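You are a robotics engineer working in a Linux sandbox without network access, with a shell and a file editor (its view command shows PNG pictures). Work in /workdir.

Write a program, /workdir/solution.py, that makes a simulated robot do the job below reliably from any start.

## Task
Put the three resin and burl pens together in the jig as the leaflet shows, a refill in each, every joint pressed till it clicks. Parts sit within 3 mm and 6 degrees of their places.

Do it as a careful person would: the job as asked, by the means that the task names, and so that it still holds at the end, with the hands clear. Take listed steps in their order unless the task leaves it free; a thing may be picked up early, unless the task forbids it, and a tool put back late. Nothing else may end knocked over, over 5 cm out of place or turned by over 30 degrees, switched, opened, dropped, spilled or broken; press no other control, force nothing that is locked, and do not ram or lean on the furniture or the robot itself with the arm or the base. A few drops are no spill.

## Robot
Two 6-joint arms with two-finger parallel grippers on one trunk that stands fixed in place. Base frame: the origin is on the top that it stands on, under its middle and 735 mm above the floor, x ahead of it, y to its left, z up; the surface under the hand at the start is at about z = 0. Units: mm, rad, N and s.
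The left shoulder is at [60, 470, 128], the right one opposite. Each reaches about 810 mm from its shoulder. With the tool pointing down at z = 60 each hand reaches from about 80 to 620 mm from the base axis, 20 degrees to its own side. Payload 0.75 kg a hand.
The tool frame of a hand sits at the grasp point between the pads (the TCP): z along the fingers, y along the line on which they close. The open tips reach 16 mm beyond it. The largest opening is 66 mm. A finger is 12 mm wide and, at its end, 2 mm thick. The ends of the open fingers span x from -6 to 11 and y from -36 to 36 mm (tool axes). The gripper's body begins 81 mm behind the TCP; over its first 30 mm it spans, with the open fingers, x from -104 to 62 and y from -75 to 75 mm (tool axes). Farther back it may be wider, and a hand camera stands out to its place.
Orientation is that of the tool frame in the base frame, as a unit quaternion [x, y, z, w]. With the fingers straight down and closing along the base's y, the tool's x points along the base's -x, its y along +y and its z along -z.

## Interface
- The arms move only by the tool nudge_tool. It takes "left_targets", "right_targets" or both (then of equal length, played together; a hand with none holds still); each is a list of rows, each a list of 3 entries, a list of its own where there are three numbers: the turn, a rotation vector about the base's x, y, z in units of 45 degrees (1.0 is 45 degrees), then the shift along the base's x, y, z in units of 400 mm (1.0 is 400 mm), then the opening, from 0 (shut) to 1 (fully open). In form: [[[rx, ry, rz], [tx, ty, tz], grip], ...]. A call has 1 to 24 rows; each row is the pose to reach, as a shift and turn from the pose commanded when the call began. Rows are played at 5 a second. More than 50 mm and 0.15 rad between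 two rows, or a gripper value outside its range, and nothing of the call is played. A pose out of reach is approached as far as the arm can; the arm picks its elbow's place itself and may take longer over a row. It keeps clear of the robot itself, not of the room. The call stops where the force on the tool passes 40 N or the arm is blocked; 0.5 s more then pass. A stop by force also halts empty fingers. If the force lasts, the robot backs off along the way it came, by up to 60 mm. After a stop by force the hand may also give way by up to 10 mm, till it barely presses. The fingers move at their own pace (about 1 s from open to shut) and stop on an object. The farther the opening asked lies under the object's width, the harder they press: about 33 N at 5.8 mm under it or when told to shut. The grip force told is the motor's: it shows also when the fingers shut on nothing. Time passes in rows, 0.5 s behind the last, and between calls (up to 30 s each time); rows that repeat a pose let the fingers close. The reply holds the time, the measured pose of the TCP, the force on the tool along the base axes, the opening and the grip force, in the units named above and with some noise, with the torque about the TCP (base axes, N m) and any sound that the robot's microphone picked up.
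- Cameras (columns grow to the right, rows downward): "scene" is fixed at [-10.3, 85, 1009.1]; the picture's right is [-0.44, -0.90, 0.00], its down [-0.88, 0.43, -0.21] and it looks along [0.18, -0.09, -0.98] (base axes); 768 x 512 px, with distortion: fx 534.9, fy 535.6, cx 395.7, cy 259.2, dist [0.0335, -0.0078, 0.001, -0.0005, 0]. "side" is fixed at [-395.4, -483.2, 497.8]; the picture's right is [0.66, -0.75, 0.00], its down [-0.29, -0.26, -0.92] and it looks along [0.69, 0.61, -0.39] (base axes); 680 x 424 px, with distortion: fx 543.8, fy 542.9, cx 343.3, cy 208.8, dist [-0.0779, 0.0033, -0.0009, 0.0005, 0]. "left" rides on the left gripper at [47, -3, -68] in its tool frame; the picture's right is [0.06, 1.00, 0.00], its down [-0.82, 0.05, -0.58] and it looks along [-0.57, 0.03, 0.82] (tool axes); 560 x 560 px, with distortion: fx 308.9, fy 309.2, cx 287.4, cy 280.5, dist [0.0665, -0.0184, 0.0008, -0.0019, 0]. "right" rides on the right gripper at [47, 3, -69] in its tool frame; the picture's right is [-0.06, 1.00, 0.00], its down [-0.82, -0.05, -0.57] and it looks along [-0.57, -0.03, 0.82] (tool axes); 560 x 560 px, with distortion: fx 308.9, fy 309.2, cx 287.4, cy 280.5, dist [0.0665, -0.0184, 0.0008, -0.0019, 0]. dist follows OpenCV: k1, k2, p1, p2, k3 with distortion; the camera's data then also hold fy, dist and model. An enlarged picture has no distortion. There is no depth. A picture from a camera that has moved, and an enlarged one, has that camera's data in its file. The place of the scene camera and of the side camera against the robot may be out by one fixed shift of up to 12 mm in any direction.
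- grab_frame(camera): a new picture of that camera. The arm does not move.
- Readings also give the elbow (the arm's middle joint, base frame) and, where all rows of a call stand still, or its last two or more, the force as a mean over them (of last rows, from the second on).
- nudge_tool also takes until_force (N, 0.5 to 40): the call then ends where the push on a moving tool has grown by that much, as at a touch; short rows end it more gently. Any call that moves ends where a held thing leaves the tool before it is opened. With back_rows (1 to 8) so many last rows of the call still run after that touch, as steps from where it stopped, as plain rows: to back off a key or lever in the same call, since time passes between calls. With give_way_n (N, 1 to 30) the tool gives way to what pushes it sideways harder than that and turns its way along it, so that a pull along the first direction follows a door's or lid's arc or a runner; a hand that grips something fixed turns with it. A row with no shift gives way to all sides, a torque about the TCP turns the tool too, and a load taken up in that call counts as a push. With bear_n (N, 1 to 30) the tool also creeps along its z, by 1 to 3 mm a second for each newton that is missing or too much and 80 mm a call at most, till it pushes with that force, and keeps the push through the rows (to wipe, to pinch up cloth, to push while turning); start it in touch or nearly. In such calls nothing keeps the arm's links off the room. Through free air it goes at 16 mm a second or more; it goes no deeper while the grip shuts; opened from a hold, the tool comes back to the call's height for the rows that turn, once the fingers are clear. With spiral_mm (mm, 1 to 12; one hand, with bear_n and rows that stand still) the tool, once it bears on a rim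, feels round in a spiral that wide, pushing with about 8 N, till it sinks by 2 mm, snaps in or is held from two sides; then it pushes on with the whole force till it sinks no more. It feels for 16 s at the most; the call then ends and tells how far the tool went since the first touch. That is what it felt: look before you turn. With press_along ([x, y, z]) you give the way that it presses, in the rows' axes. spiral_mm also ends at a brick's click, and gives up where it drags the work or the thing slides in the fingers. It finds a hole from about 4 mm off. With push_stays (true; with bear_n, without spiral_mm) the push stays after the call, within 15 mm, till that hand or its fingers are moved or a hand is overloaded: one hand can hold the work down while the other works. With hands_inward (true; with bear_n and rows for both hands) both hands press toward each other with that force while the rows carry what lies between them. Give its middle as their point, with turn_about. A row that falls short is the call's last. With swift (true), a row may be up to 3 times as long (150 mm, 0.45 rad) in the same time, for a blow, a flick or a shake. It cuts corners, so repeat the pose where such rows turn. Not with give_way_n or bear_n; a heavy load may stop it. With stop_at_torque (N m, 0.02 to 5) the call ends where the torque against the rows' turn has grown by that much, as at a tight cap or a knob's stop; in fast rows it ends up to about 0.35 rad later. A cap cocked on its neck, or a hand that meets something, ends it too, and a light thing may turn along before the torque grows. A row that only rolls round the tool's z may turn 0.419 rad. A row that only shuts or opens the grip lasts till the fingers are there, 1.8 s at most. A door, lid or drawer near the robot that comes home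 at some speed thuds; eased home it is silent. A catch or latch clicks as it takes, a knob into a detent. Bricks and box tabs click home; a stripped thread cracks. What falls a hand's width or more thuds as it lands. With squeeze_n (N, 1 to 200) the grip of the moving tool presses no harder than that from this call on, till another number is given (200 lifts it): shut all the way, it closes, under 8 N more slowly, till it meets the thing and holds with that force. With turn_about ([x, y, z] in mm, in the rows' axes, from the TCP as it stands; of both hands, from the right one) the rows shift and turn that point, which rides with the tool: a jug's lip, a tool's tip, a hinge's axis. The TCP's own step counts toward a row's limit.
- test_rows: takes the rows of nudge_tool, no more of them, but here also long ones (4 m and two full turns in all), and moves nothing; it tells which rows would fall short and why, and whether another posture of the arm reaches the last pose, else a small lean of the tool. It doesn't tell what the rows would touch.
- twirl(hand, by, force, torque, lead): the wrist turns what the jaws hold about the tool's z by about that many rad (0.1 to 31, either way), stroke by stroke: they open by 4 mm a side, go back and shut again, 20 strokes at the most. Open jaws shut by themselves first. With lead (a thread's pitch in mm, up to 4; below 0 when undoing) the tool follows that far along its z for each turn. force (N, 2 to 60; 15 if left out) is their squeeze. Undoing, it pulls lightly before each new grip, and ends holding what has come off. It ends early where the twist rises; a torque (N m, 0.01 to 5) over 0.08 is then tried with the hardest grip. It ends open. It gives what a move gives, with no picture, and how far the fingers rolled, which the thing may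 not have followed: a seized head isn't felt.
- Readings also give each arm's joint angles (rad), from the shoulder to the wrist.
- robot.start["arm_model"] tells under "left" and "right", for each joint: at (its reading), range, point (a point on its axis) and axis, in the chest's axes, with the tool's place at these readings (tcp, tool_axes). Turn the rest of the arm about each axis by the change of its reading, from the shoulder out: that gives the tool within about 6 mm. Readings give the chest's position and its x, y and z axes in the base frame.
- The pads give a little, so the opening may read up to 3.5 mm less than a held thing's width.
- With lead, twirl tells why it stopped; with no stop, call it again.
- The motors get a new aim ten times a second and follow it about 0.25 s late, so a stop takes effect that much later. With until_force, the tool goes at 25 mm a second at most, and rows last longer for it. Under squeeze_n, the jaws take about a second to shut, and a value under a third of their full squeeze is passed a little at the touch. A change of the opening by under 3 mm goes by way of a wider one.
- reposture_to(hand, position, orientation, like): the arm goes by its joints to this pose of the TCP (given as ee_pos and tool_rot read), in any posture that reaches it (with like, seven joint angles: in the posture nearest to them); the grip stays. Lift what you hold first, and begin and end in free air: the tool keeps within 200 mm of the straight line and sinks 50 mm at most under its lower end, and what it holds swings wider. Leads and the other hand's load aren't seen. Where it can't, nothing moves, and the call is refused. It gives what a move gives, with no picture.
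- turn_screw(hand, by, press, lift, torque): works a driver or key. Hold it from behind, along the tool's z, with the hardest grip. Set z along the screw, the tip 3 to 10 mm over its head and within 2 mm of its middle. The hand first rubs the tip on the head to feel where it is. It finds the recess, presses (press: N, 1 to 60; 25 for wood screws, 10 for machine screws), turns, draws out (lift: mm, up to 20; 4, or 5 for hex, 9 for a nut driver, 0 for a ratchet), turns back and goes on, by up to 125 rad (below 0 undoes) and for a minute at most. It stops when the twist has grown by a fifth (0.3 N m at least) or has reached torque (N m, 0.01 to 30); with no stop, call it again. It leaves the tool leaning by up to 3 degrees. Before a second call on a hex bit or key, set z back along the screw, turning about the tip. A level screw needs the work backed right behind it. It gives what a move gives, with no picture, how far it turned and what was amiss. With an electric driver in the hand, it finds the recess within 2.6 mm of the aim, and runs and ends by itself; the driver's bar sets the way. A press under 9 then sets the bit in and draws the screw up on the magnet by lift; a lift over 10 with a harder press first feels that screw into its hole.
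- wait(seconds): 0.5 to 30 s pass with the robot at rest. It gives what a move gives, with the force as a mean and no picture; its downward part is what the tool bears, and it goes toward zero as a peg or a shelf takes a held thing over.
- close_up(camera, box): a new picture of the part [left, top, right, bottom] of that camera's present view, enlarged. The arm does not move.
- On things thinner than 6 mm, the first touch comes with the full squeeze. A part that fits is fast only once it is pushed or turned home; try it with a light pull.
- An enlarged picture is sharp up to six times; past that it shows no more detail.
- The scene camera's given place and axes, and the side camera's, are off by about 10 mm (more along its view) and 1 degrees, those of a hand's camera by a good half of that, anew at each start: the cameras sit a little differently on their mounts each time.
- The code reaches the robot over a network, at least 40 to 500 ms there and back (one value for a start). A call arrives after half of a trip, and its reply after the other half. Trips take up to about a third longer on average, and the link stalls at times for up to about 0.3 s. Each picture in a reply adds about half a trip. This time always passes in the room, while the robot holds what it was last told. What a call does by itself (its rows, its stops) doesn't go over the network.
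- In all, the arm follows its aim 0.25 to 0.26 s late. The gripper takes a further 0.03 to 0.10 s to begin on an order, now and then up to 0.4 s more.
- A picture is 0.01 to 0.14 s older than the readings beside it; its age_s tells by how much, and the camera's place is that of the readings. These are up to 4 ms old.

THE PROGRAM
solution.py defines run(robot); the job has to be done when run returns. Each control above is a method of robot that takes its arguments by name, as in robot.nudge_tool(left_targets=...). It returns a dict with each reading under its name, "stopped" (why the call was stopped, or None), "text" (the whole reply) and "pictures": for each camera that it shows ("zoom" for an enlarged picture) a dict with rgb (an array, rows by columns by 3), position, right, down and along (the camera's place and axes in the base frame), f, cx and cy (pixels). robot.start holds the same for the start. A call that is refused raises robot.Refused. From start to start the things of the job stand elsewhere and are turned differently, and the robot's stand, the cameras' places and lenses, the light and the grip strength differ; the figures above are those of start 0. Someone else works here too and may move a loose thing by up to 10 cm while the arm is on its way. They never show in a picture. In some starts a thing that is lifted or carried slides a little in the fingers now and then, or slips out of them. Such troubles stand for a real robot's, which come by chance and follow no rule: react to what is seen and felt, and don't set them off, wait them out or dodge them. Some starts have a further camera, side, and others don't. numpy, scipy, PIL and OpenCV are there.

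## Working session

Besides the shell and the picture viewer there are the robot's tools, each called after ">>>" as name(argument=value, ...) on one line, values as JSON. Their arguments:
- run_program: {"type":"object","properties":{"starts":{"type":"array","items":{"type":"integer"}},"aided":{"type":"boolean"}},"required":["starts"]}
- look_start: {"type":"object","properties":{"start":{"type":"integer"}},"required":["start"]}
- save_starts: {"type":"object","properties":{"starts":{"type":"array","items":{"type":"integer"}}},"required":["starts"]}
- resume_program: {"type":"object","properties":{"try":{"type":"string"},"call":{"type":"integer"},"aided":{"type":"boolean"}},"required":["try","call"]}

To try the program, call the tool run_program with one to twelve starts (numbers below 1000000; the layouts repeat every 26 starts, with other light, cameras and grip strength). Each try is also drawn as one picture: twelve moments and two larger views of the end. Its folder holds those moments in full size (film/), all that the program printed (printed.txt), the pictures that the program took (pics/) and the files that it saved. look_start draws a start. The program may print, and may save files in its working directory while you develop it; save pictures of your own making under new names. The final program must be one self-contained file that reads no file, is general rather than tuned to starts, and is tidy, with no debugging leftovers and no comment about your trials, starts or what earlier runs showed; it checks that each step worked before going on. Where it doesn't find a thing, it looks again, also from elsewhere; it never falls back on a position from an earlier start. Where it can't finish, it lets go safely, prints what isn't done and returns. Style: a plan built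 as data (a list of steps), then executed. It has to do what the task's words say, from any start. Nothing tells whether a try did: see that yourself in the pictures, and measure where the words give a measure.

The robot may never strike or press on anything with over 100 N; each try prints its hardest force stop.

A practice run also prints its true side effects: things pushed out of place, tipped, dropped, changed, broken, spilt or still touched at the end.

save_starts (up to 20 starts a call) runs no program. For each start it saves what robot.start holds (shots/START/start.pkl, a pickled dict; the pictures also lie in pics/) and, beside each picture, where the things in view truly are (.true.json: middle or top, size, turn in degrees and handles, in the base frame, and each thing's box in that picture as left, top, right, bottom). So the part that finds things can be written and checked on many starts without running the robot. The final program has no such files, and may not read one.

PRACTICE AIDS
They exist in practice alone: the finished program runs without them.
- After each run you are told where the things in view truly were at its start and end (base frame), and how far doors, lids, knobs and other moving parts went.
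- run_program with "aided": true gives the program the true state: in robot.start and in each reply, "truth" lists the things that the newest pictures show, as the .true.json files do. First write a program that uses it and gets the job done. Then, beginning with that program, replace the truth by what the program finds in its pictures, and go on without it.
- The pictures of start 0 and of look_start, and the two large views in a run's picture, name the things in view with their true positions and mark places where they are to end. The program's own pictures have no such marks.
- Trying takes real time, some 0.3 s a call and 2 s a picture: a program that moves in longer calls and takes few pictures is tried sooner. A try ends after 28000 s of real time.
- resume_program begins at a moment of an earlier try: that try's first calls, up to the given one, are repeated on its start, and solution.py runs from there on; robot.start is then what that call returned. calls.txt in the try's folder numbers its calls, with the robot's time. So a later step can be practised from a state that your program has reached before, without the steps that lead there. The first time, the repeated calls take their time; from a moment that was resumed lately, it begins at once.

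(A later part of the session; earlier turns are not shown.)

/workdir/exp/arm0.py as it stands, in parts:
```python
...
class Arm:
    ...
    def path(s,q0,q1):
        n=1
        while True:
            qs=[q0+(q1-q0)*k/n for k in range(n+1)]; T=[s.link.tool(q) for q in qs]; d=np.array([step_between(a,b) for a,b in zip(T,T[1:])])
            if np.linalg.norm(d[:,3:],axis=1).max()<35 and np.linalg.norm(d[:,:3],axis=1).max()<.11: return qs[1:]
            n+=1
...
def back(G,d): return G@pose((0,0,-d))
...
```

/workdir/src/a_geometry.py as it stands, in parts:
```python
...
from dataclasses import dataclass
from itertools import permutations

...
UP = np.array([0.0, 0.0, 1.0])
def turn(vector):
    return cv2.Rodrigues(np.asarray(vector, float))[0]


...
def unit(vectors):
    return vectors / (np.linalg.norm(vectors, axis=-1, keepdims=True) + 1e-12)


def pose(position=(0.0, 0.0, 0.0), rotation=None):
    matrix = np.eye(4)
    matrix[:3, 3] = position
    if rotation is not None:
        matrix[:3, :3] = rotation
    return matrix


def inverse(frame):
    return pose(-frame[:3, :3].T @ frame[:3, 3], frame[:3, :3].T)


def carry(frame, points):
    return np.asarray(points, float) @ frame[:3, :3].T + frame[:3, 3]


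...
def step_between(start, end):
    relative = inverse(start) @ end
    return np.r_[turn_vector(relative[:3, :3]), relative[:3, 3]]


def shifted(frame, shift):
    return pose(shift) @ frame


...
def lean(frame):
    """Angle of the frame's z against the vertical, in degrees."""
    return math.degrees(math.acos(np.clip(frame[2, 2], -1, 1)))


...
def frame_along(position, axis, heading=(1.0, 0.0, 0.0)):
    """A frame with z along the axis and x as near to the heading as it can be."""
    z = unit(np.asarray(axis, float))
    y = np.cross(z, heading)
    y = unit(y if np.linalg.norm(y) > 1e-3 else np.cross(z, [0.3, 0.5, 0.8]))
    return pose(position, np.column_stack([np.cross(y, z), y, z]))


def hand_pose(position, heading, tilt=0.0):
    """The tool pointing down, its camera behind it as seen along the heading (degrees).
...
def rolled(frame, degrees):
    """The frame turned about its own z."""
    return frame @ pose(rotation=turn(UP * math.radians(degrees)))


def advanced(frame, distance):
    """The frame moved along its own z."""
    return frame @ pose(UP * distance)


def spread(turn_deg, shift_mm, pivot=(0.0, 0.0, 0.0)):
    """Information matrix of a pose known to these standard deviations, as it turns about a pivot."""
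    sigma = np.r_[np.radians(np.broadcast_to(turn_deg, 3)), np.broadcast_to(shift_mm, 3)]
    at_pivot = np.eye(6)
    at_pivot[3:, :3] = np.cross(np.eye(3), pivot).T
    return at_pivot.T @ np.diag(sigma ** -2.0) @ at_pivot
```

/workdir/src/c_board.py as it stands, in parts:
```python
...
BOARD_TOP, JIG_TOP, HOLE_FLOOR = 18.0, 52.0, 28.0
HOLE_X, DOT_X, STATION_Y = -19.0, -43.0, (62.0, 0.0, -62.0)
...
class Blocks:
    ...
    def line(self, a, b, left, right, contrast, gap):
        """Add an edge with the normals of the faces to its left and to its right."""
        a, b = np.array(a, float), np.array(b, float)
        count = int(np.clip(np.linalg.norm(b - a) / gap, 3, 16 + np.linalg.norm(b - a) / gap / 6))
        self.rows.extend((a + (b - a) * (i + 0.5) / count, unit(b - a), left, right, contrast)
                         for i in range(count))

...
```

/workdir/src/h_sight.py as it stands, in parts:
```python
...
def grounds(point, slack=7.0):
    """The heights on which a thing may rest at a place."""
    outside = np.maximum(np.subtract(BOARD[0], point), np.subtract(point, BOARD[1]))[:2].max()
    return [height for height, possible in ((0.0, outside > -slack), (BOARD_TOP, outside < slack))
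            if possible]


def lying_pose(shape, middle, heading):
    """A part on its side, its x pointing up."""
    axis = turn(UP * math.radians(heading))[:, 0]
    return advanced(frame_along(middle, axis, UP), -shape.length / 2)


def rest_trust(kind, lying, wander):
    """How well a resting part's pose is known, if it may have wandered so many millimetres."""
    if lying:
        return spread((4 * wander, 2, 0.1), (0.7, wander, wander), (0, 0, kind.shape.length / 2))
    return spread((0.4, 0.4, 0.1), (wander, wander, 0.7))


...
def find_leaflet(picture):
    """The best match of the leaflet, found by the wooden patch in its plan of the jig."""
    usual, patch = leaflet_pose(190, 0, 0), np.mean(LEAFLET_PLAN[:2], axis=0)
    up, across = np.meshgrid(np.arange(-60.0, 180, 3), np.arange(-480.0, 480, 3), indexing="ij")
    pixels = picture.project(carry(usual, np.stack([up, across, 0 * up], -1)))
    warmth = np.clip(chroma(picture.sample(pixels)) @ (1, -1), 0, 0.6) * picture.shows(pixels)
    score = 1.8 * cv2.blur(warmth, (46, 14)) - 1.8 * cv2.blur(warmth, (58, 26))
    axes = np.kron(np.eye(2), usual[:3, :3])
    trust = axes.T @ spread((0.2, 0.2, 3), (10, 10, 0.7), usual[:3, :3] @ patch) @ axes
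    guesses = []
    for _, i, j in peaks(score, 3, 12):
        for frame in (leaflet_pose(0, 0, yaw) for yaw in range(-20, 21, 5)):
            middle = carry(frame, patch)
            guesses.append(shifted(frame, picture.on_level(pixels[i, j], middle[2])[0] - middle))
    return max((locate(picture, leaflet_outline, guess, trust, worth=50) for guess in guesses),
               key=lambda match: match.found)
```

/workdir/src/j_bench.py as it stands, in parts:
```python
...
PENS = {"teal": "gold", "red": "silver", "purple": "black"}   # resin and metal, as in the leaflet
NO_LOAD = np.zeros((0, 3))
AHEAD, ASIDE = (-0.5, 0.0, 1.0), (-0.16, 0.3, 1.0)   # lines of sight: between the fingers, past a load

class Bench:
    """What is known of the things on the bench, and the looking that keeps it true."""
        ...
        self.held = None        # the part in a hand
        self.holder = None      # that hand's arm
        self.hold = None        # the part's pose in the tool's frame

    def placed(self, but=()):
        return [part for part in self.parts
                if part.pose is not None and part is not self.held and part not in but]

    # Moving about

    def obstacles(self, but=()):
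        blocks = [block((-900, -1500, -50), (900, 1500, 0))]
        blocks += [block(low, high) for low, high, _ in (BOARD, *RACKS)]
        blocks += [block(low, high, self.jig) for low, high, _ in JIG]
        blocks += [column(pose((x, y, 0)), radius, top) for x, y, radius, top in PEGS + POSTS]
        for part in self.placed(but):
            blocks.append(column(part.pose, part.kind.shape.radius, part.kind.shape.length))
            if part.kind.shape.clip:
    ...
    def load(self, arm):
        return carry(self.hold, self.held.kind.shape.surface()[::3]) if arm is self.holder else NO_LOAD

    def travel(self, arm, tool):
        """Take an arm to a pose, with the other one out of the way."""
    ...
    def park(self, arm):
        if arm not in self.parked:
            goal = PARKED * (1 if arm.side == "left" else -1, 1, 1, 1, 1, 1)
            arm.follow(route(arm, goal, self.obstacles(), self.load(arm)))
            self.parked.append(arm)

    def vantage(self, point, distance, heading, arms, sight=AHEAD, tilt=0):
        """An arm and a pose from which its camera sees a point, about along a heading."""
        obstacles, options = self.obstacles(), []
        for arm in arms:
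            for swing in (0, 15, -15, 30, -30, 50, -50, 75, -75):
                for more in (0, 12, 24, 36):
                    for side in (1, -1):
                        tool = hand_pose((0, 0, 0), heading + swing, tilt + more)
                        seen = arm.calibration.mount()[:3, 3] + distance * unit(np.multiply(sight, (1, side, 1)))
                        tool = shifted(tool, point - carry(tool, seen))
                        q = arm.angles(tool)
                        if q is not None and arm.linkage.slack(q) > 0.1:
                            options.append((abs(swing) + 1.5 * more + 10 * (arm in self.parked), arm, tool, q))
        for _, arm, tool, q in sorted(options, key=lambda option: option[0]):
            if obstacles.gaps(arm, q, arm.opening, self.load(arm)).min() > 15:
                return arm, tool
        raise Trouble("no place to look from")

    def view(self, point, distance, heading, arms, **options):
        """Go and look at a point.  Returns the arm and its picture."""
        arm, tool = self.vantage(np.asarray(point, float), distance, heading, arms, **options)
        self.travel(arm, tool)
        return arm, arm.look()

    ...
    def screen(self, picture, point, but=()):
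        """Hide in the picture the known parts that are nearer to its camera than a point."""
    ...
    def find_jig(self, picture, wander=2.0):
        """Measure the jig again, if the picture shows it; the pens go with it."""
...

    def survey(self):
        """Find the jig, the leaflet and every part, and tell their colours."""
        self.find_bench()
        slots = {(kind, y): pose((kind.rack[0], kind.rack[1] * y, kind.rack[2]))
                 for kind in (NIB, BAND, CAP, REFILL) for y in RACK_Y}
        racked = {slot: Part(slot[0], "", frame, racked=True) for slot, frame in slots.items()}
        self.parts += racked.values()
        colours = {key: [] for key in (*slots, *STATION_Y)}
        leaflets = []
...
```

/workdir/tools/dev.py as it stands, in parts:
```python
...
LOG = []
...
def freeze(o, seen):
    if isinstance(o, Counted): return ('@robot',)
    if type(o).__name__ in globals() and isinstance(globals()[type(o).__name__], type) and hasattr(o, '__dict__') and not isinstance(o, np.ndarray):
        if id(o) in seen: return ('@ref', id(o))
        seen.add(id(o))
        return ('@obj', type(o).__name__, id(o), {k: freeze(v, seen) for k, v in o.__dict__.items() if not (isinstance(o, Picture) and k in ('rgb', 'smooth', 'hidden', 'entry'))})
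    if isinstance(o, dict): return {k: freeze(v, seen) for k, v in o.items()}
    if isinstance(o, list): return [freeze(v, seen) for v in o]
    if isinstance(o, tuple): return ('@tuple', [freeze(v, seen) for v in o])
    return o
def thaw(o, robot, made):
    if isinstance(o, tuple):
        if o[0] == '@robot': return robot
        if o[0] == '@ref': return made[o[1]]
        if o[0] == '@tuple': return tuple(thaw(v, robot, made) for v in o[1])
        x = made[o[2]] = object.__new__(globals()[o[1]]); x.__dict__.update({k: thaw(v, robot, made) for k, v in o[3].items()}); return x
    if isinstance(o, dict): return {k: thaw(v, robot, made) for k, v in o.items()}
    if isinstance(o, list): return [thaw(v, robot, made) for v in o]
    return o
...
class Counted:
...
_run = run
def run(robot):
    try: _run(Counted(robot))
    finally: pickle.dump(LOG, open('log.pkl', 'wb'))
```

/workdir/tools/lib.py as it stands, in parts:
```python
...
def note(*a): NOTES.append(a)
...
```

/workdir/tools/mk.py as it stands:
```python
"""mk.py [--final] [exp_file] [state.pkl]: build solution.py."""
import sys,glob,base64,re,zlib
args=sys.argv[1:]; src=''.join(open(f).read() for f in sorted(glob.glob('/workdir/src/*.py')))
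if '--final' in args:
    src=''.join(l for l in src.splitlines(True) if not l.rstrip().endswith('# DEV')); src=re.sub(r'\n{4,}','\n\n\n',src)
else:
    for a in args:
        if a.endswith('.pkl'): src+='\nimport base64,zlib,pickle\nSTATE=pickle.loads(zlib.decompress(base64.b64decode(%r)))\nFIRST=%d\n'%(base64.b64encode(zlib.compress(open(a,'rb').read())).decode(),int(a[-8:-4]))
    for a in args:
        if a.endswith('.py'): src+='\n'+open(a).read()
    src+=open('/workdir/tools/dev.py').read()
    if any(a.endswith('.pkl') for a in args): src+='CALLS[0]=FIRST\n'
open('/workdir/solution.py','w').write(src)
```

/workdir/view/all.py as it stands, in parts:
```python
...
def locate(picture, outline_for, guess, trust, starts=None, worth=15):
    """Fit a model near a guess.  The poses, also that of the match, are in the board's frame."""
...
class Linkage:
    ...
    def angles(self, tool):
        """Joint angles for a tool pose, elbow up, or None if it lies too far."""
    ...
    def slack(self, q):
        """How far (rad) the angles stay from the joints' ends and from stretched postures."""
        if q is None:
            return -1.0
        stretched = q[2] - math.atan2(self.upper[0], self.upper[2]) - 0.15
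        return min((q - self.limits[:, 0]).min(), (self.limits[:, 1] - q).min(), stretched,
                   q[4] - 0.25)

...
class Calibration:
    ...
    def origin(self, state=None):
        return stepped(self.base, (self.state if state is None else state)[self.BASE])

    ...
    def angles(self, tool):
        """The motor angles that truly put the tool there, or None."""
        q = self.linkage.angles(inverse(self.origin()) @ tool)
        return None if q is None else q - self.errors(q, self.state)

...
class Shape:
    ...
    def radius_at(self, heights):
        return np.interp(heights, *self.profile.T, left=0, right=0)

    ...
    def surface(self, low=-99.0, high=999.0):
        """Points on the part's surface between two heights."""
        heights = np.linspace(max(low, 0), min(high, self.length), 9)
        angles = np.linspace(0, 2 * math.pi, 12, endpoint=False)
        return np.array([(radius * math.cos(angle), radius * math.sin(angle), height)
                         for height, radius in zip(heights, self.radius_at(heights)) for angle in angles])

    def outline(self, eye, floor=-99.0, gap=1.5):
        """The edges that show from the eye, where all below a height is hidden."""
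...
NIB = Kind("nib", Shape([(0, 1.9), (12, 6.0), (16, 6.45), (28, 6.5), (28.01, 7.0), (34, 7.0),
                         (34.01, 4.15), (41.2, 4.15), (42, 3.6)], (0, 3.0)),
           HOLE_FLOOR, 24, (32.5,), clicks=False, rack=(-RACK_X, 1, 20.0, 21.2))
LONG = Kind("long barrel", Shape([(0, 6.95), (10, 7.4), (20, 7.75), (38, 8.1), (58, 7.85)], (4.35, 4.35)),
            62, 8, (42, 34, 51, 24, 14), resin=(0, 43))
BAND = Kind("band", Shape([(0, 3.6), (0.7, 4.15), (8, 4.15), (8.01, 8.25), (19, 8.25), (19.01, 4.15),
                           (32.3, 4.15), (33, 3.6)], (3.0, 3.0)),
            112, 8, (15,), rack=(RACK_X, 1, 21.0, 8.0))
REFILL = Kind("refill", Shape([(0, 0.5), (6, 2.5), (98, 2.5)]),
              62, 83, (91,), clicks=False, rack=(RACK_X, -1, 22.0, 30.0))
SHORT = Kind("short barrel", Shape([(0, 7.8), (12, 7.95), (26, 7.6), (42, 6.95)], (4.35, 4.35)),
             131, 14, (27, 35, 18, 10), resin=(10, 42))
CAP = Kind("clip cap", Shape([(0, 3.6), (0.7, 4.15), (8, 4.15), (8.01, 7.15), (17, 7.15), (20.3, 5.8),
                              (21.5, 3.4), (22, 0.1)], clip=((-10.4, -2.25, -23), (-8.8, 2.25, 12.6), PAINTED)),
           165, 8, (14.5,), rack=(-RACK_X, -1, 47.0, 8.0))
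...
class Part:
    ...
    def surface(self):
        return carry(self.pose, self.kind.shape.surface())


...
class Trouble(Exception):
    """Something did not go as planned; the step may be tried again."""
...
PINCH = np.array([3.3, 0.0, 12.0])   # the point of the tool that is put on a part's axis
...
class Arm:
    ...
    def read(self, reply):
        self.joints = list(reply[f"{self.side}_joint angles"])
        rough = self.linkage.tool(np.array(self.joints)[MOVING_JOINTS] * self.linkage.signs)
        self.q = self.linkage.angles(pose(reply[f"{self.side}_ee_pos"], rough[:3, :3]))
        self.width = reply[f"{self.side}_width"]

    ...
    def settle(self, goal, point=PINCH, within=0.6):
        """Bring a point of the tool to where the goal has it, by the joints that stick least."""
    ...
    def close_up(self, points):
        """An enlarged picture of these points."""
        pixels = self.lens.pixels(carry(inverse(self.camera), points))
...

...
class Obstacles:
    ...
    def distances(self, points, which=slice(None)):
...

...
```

```bash
cd /workdir; python3 - <<'E'
s=open('src/a_geometry.py').read()
a=s.index('def spread(')
s=s[:a]+'''def heading_of(tool):
    """The way (degrees) that the hand's camera looks, as seen from above."""
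    ahead = tool[:3, :3] @ (-1, 0, 0.6)
    return math.degrees(math.atan2(ahead[1], ahead[0]))


def spread(turn_deg, shift_mm, pivot=(0.0, 0.0, 0.0), axes=np.eye(3)):
    """Information matrix of a pose known to these standard deviations.

    They hold for turns about the pivot, and along the axes; both are given in the pose's own frame.
    """
    sigma = np.r_[np.radians(np.broadcast_to(turn_deg, 3)), np.broadcast_to(shift_mm, 3)]
    at_pivot = np.eye(6)
    at_pivot[3:, :3] = np.cross(np.eye(3), pivot)
    scaled = np.kron(np.eye(2), axes.T) @ at_pivot / sigma[:, None]
    return scaled.T @ scaled


'''
open('src/a_geometry.py','w').write(s)
s=open('src/h_sight.py').read()
s=s.replace('''    axes = np.kron(np.eye(2), usual[:3, :3])
    trust = axes.T @ spread((0.2, 0.2, 3), (10, 10, 0.7), usual[:3, :3] @ patch) @ axes
''','''    trust = spread((0.2, 0.2, 3), (10, 10, 0.7), patch, usual[:3, :3].T)
''')
open('src/h_sight.py','w').write(s)
s=open('src/j_bench.py').read()
s=s.replace("AHEAD, ASIDE = (-0.5, 0.0, 1.0), (-0.16, 0.3, 1.0)   # lines of sight: between the fingers, past a load",
"# Lines of sight in the tool's axes: between open fingers, before their tips, and past a load.\nBETWEEN, BEFORE, ASIDE = (-0.5, 0.0, 1.0), (-0.24, 0.0, 1.0), (-0.16, 0.3, 1.0)")
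s=s.replace("sight=AHEAD","sight=BETWEEN").replace("for more in (0, 12, 24, 36):","for more in (0, 12, -12, 24, -24, 36):").replace("1.5 * more","1.5 * abs(more)")
s=s.replace('''    # Moving about
''','''    def part(self, kind, pen):
        colour = pen if kind.resin or kind is REFILL else PENS[pen]
        return next(part for part in self.parts if part.kind is kind and part.colour == colour)

    def upright(self, kind, pen):
        """Where a part belongs, with its pen standing straight."""
        return self.jig @ pose((HOLE_X, self.stations[pen], kind.seat))

    def pen(self, pen):
        """The parts that are in a pen so far, from the lowest on."""
        return [part for part in (self.part(kind, pen) for kind in (NIB, LONG, BAND, REFILL, SHORT, CAP))
                if part.fitted]

    # Moving about
''')
s=s.replace('''    def survey(self):''','''    def measure(self, part, picture, wander):
        """Measure a resting part again.  Tells whether it is still about where it was."""
        kind, floor = part.kind, -99.0
        if part.fitted:
            trust = spread((1.2 * wander, 1.2 * wander, 4 if kind is CAP else 0.1), (0.8, 0.8, 0.4 * wander),
                           (0, 0, HOLE_FLOOR - kind.seat))
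            floor = kind.entry if kind in (NIB, BAND, CAP) else floor
        elif part.racked:
            trust = spread((1.5, 1.5, 4 if kind is CAP else 0.1), (wander, wander, 0.5))
            floor = kind.rack[3]
        else:
            trust = rest_trust(kind, part.lying, wander)
        self.screen(picture, part.middle, [part] + [other for other in self.parts if other.fitted and
                                                    np.linalg.norm((other.middle - part.middle)[:2]) < 20])
        match = locate(picture, lambda eye: kind.shape.outline(eye, floor), part.pose, trust)
        note("fit", picture, str(part), match.pose, match, "moved", carry(match.pose, (0, 0, kind.shape.length)) - carry(part.pose, (0, 0, kind.shape.length)))  # DEV
        if match.share < 0.45 or match.found < 15:
            return False
        part.pose = match.pose
        return True

    def measure_hold(self, picture, slip):
        """Measure how the held part sits in the fingers, if it may have slid by so many millimetres."""
        kind, tool = self.held.kind, self.holder.tool
        axes = frame_along((0, 0, 0), UP, np.cross(self.hold[1, :3], UP))[:3, :3]
        trust = spread((0.7, 2 * slip, 3 * slip if kind is CAP else 0.1), (0.6 * slip, 0.4, slip),
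                       carry(inverse(self.hold), PINCH), axes)
        match = locate(picture, kind.shape.outline, tool @ self.hold, trust)
        change = step_between(self.hold, inverse(tool) @ match.pose)  # DEV
        note("fit", picture, "held " + str(self.held), match.pose, match, "change", np.degrees(change[:3]), change[3:])  # DEV
        if match.share < 0.45 or match.found < 20:
            return False
        self.hold = inverse(tool) @ match.pose
        return True

    def survey(self):''')
open('src/j_bench.py','w').write(s)
import numpy as np
E
cat > src/k_plan.py <<'E'
# ------------------------------------------------------------------------------------ choosing grips

HOVER = 28.0   # how far the tool stands back for its last look at a part


@dataclass
class Grip:
    cost: float
    arm: Arm
    hold: np.ndarray   # the part's pose in the tool's frame
    roll: float        # about the part's axis, as it rests
    opening: float


def hold_at(pinch, tilt):
    """A part held at a height, the tool tilted against its axis with the camera toward its lower end."""
    return pose(PINCH) @ inverse(hand_pose(UP * pinch, 0, tilt))


def tool_for(frame, hold, roll):
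    return rolled(frame, roll) @ inverse(hold)


def rise(part):
    """How far a part is lifted straight up before it travels."""
    return 14 + (0 if not part.racked else 26 if part.kind is CAP else part.kind.rack[3])


def strain(arm, tools, opening, obstacles):
    """How awkward these poses are for an arm; infinite where it can't take them or would touch."""
    costs = []
    for tool in tools:
        q = arm.angles(tool)
        if q is None or arm.linkage.slack(q) < 0.04:
            return math.inf
        gaps = obstacles.gaps(arm, q, opening)
        if gaps.min() < 0.3:
            return math.inf
        costs.append(5 * max(0, 0.3 - arm.linkage.slack(q)) + (np.maximum(1 - gaps / 9, 0) ** 2).sum())
    return max(costs)


def best_grip(arm, part, hold, obstacles):
    """The easiest way to take a resting part in a given hold."""
    if part.lying:
        rolls = [180 if hold[2, 0] > 0 else 0]
    else:
        rolls = [0] if part.kind is CAP else range(-180, 180, 15)
    best = Grip(math.inf, arm, hold, 0, 0)
    for roll in rolls:
        tool = tool_for(part.pose, hold, roll)
        tools = [tool, advanced(tool, -HOVER), shifted(tool, UP * rise(part))]
        for room, cost in ((13, 0), (7, 0.8)):
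            opening = 2 * part.kind.shape.radius + room
            cost += strain(arm, tools, opening, obstacles) + 0.15 * abs(arm.linkage.angles(
                inverse(arm.calibration.origin()) @ tool)[5] if arm.angles(tool) is not None else 0)
            if cost < best.cost:
                best = Grip(cost, arm, hold, roll, opening)
    return best


def best_roll(arm, kind, seat, hold, obstacles):
    """(cost, roll) of the easiest way to put a held part into its seat."""
    options = []
    for roll in [0] if kind is CAP else range(-180, 180, 10):
        tool = tool_for(seat, hold, roll)
        tools = [tool, shifted(tool, UP * (kind.entry + 12)), advanced(tool, -HOVER)]
        outward = unit((tool[:3, 3] - carry(arm.calibration.origin(), arm.linkage.shoulder)) * (1, 1, 0))
        askew = 0.8 * (tool[:3, 1] @ outward) ** 2 + 0.3 * max(0, tool[:3, 0] @ outward)
        options.append((strain(arm, tools, 2 * kind.shape.radius + 8, obstacles) + askew, roll))
    return min(options)


class Planner:
    """Chooses the arm and the hold by which a part gets into its pen."""

    def __init__(self, bench, part, pen):
        self.bench, self.part, self.kind = bench, part, part.kind
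        self.seat = bench.upright(part.kind, pen)
        self.round_part = bench.obstacles(but=[part])
        self.round_seat = bench.obstacles(but=[part, *bench.pen(pen)])
        self.seat_costs = {}

    def direct(self, part):
        """The best grip by which the part, resting so, can go straight into its seat, or None."""
        best = Grip(math.inf, None, None, 0, 0)
        for (rank, pinch), tilt, twist, arm in product(
                enumerate(self.kind.pinches), (52, 60, 68, 75) if part.lying else (0, 12, 24, 36, 48, 60),
                (0, -13, 13, -26, 26) if self.kind is CAP else (0,), self.bench.arms):
            cost = 0.4 * rank + tilt / 25 + abs(twist) / 60 + 0.1 * (arm in self.bench.parked)
            if cost >= best.cost or pinch * math.sin(math.radians(tilt)) > 38 + 60 * (self.kind is REFILL):
                continue
            hold, key = rolled(hold_at(pinch, tilt), -twist), (pinch, tilt, twist, arm.side)
            if key not in self.seat_costs:
                self.seat_costs[key] = best_roll(arm, self.kind, self.seat, hold, self.round_seat)[0]
            cost += self.seat_costs[key]
            if cost < best.cost:
                grip = best_grip(arm, part, hold, self.round_part)
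                grip.cost += cost
                grip.what = (pinch, tilt, twist)  # DEV
                best = min(best, grip, key=lambda option: option.cost)
        return best if best.cost < math.inf else None

    def relay(self):
        """A grip, and the tool's pose for putting the part down where it can be taken better."""
        part, shape = self.part, self.kind.shape
        tilts = [side * tilt for side in (1, -1) for tilt in (90, 105, 75, 120, 60)] if part.lying else (0, 24, 48)
        grips = [best_grip(arm, part, hold_at(pinch, tilt), self.round_part)
                 for pinch, tilt, arm in product(self.kind.pinches, tilts, self.bench.arms)]
        options = [(grip.cost + rest.cost, grip, rest) for grip in sorted(grips, key=lambda grip: grip.cost)[:4]
                   if grip.cost < math.inf for rest in self.rests(grip.arm, grip.hold, part.lying)]
        return min(options, key=lambda option: option[0])[1:] if options else (None, None)

    def rests(self, arm, hold, lying):
        """Free places where a part in this hold can be put down, and taken again for its seat."""
        shape = self.kind.shape
        for x, y in product((-160, 75, 105), range(-300, 301, 60)):
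            ground = grounds((x, y, 0))[0]
            frames = ([lying_pose(shape, (x, y, ground + shape.radius), heading) for heading in range(0, 360, 30)]
                      if lying else [pose((x, y, ground))])
            for frame in frames:
                resting = Part(self.kind, self.part.colour, frame)
                if np.sort(self.round_part.distances(resting.surface()).min(1))[2] < 22:
                    continue
                put = best_grip(arm, resting, hold, self.round_part)
                again = self.direct(resting) if put.cost < 3 else None
                if again:
                    yield Rest(put.cost + again.cost, frame, put.roll)


@dataclass
class Rest:
    cost: float
    frame: np.ndarray
    roll: float


E
sed -i 's/^from itertools import permutations/from itertools import permutations, product/' src/a_geometry.py
cat > src/l_work.py <<'E'
# ------------------------------------------------------------------------------------ the work

PRESSES = (3, 6, 9, 12, 14, 16, 18, 20, 23, 26, 29)   # N


class Assembler:
    def __init__(self, bench):
        self.bench = bench

    def fetch(self, part, pen):
        """Get a part into a hand, in a hold that suits its seat."""
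        bench = self.bench
        planner = Planner(bench, part, pen)
        grip = planner.direct(part)
        if grip is None:
            grip, rest = planner.relay()
            if grip is None:
                raise Trouble("no way to take it")
            self.take(part, grip)
            self.put_down(part, rest)
            grip = Planner(bench, part, pen).direct(part)
            if grip is None:
                raise Trouble("no way to take it")
        self.take(part, grip)

    def take(self, part, grip):
        bench, arm = self.bench, grip.arm
        note("take", str(part), arm.side, getattr(grip, "what", None), "roll", grip.roll, "cost", round(grip.cost, 2))  # DEV

        def tool():
            return tool_for(part.pose, grip.hold, grip.roll)

        arm.grip(grip.opening)
        _, picture = bench.view(part.middle, 190, heading_of(tool()), [arm], sight=BEFORE, tilt=10)
        if not bench.measure(part, picture, 3):
            raise Trouble("it is not where it was")
        bench.travel(arm, advanced(tool(), -HOVER))
        if not bench.measure(part, arm.close_up(part.surface()), 1.5):
            raise Trouble("it is not where it was")
        arm.line(advanced(tool(), -3), 3)
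        arm.line(tool(), 1)
        arm.settle(tool(), within=0.8)
        hold = inverse(arm.tool) @ rolled(part.pose, grip.roll)
        arm.grip(0)
        note("width", arm.width, "hold error", step_between(grip.hold, hold)[3:])  # DEV
        if not -4.5 < arm.width - 2 * part.kind.shape.radius_at(carry(inverse(hold), PINCH)[2]) < 2 or arm.width < 2:
            arm.grip(grip.opening)
            arm.line(advanced(arm.tool, -HOVER))
            raise Trouble("the grip missed")
        bench.held, bench.holder = part, arm
        bench.hold = shifted(hold, (0, -carry(hold, (0, 0, carry(inverse(hold), PINCH)[2]))[1], 0))
        arm.line(shifted(arm.tool, part.pose[:3, 2] * rise(part) if part.racked else UP * rise(part)), 2.5, free=False)
        part.racked = False

    def let_go(self):
        """Open the fingers round the held part, which stays where it is, and draw the hand back."""
        bench = self.bench
        arm, part = bench.holder, bench.held
        part.pose = arm.tool @ bench.hold
        arm.grip(2 * part.kind.shape.radius + 8)
        bench.held = bench.holder = None
        arm.line(advanced(arm.tool, -HOVER), 3)

    def put_down(self, part, rest):
        bench, arm = self.bench, self.bench.holder
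        bench.view(rest.frame[:3, 3], 190, heading_of(tool_for(rest.frame, bench.hold, rest.roll)), [arm], sight=ASIDE)
        bench.measure_hold(arm.close_up(carry(arm.tool @ bench.hold, part.kind.shape.surface())), 3)
        tool = tool_for(rest.frame, bench.hold, rest.roll)
        bench.travel(arm, shifted(tool, UP * 20))
        arm.line(shifted(tool, UP * 1.5), 2)
        arm.bear(tool, PINCH, -2 * UP)
        self.let_go()
        part.pose = rest.frame

    def fit(self, part, pen):
        """Put the held part into its seat."""
        bench, arm, kind = self.bench, self.bench.holder, part.kind
        base = next((other for other in bench.pen(pen)[::-1] if other.kind is not REFILL), None)
        obstacles = bench.obstacles(but=bench.pen(pen))

        def seat():
            frame = advanced(base.pose, kind.seat - base.kind.seat) if base else bench.upright(kind, pen)
            return frame_along(frame[:3, 3], frame[:3, 2], bench.jig[:3, 0])

        def held_points(high=999.0):
            return carry(arm.tool @ bench.hold, kind.shape.surface(high=high))

        roll = best_roll(arm, kind, seat(), bench.hold, obstacles)[1]
        mouth = carry(seat(), UP * kind.entry)
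        _, picture = bench.view(mouth, 230 if kind is REFILL else 190,
                                heading_of(tool_for(seat(), bench.hold, roll)), [arm], sight=ASIDE, tilt=12)
        if not bench.measure_hold(arm.close_up(held_points()), 2.5):
            raise Trouble("it sits badly in the fingers")
        bench.screen(picture, bench.jig[:3, 3])
        if not bench.find_jig(picture):
            raise Trouble("the jig is not where it was")
        if base and not bench.measure(base, arm.close_up(base.surface()), 1.5):
            raise Trouble("its pen is not as it was")
        cost, roll = best_roll(arm, kind, seat(), bench.hold, obstacles)
        if cost == math.inf:
            raise Trouble("it sits badly in the fingers")
        tilt = lean(inverse(bench.hold) @ pose(rotation=np.diag([1, -1, -1])))
        gap = np.interp(tilt, (10, 45), (24, 7))
        note("put", "roll", roll, "cost", round(cost, 2), "tilt", round(tilt))  # DEV
        bench.travel(arm, tool_for(advanced(seat(), kind.entry + gap), bench.hold, roll))
        picture = arm.close_up(np.vstack([held_points(45), base.surface() if base else mouth + 12 * np.eye(3)]))
        if not bench.measure_hold(picture, 0.7):
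            raise Trouble("it slid in the fingers")
        if base and not bench.measure(base, picture, 0.7):
            raise Trouble("its pen is not as it was")
        start = tool_for(advanced(seat(), kind.entry + 1.5), bench.hold, roll)
        arm.line(start, 2)
        arm.settle(start, bench.hold[:3, 3])
        arm.close_up(np.vstack([held_points(15), mouth - 12 * UP]))  # DEV
        if kind.clicks:
            self.press(seat(), bench.upright(kind, pen), roll)
        else:
            self.lower(seat(), bench.upright(kind, pen), roll)
        self.let_go()
        part.fitted = True
        part.pose = bench.upright(kind, pen)
        if kind is REFILL:
            part.pose = advanced(part.pose, HOLE_FLOOR - kind.seat)
            arm.close_up(base.surface())  # DEV
        elif not bench.measure(part, arm.close_up(part.surface()), 1.5):
            raise Trouble("it is not in its seat")

    def lower(self, seat, upright, roll):
        bench, arm = self.bench, self.bench.holder
        entered = tool_for(advanced(seat, bench.held.kind.entry - 9), bench.hold, roll)
        arm.line(entered, 1.5, free=False)
        end = tool_for(advanced(upright, 1), bench.hold, roll)
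        arm.line(end, 2.5, free=False)
        arm.settle(end, within=1.0)
        note("lowered", carry(inverse(upright), (arm.tool @ bench.hold)[:3, 3]))  # DEV

    def press(self, seat, upright, roll):
        """Push the held part along the pen with more and more force till it clicks, then set it upright."""
        bench, arm = self.bench, self.bench.holder
        end, extra = bench.hold[:3, 3], 0.0

        def height(frame):
            return carry(inverse(frame), carry(arm.tool, end))[2]

        def bear(frame, force, ahead=0.0):
            goal = tool_for(advanced(frame, height(frame) - ahead), bench.hold, roll)
            miss = arm.bear(goal, end, -force * frame[:3, 2], extra)
            note("bear", force, carry(inverse(frame), carry(arm.tool, end)), "pinch", carry(inverse(frame), carry(arm.tool, PINCH))[:2], miss * 1e3, arm.width)  # DEV
            return miss

        arm.clicked = False
        for force in PRESSES:
            extra += 0.3 * bear(seat, force, 1.0 * (force < 5)) * (force > 5)
            if arm.clicked:
                break
        else:
            bear(seat, 0)
            raise Trouble("it does not click")
        for force in (16, 16, 6):
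            extra += 0.3 * bear(upright, force)
        extra = 0.0
        bear(upright, 0)


E
cat > src/m_run.py <<'E'
# ------------------------------------------------------------------------------------ the plan

PLAN = [(kind, pen) for kind in (NIB, LONG, BAND, REFILL, SHORT, CAP) for pen in PENS]


def work(bench):
    assembler = Assembler(bench)
    for kind, pen in PLAN:
        part = bench.part(kind, pen)
        if not part.fitted:
            note("checkpoint", bench, str(part))  # DEV
            if bench.held is None:
                assembler.fetch(part, pen)
                note("checkpoint", bench, str(part) + " held")  # DEV
            assembler.fit(part, pen)
    for arm in bench.arms:
        bench.park(arm)


def run(robot):
    if "STATE" in globals():  # DEV
        return work(thaw(STATE, robot, {}))  # DEV
    bench = Bench(robot)
    bench.survey()
    work(bench)
E
python3 - <<'E'
s=open('/workdir/tools/dev.py').read()
s=s.replace('''def run(robot):
    try: _run(Counted(robot))
    finally: pickle.dump(LOG, open('log.pkl', 'wb'))''','''def run(robot):
    import sys, traceback, io
    out, sys.stdout = sys.stdout, open('out.txt', 'w')
    try: _run(Counted(robot))
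    except Exception: traceback.print_exc(file=sys.stdout)
    finally:
        sys.stdout.close(); sys.stdout = out; pickle.dump(LOG, open('log.pkl', 'wb'))
        lines = open('out.txt').read().splitlines()
        print('\\n'.join([l for l in lines if not l.startswith((' ', '=='))][-12:]))''')
s=s.replace("    if isinstance(o, Counted): return ('@robot',)\n","    if isinstance(o, Counted): return ('@robot',)\n    if isinstance(o, Kind): return ('@kind', o.name)\n")
s=s.replace("        if o[0] == '@ref'","        if o[0] == '@kind': return next(k for k in (NIB, LONG, BAND, REFILL, SHORT, CAP) if k.name == o[1])\n        if o[0] == '@ref'")
s=s.replace("'hidden', 'entry')","'hidden', 'entry', 'edge_maps')")
open('/workdir/tools/dev.py','w').write(s)
E
python3 tools/mk.py; python3 - <<'E'
import sys; sys.path.insert(0,'/workdir/tools')
from lib import *
T=pose((1,2,3),turn((.3,.2,.1))); W=spread((1,2,3),(.1,.2,.3),(0,0,-50)); st=np.r_[.01,0,0,0,0,0]; p=np.array((0,0,-50.))
st[3:]=-np.cross(st[:3],p); print(st@W@st,(np.degrees(.01)/1)**2)
h=hold_at(42,30); print(h, carry(h,(0,0,42)), lean(inverse(h)@pose(rotation=np.diag([1,-1,-1]))), heading_of(hand_pose((0,0,0),40,70)),heading_of(hand_pose((0,0,0),40,-25)))
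L=lying_pose(LONG.shape,(0,0,8),0); h=hold_at(42,65); print(h[2,0], tool_for(L,h,180))
E
```

```text
25.328280635001175 0.3282806350011744
[[-0.87  0.   -0.5  24.3 ]
 [ 0.    1.    0.    0.  ]
 [ 0.5   0.   -0.87 48.37]
 [ 0.    0.    0.    1.  ]] [ 3.3  0.  12. ] 29.999999999999993 40.0 40.0
0.9063077870366498 [[-0.91  0.   -0.42 21.06]
 [ 0.    1.   -0.    0.  ]
 [ 0.42 -0.   -0.91 17.48]
 [ 0.    0.    0.    1.  ]]
```

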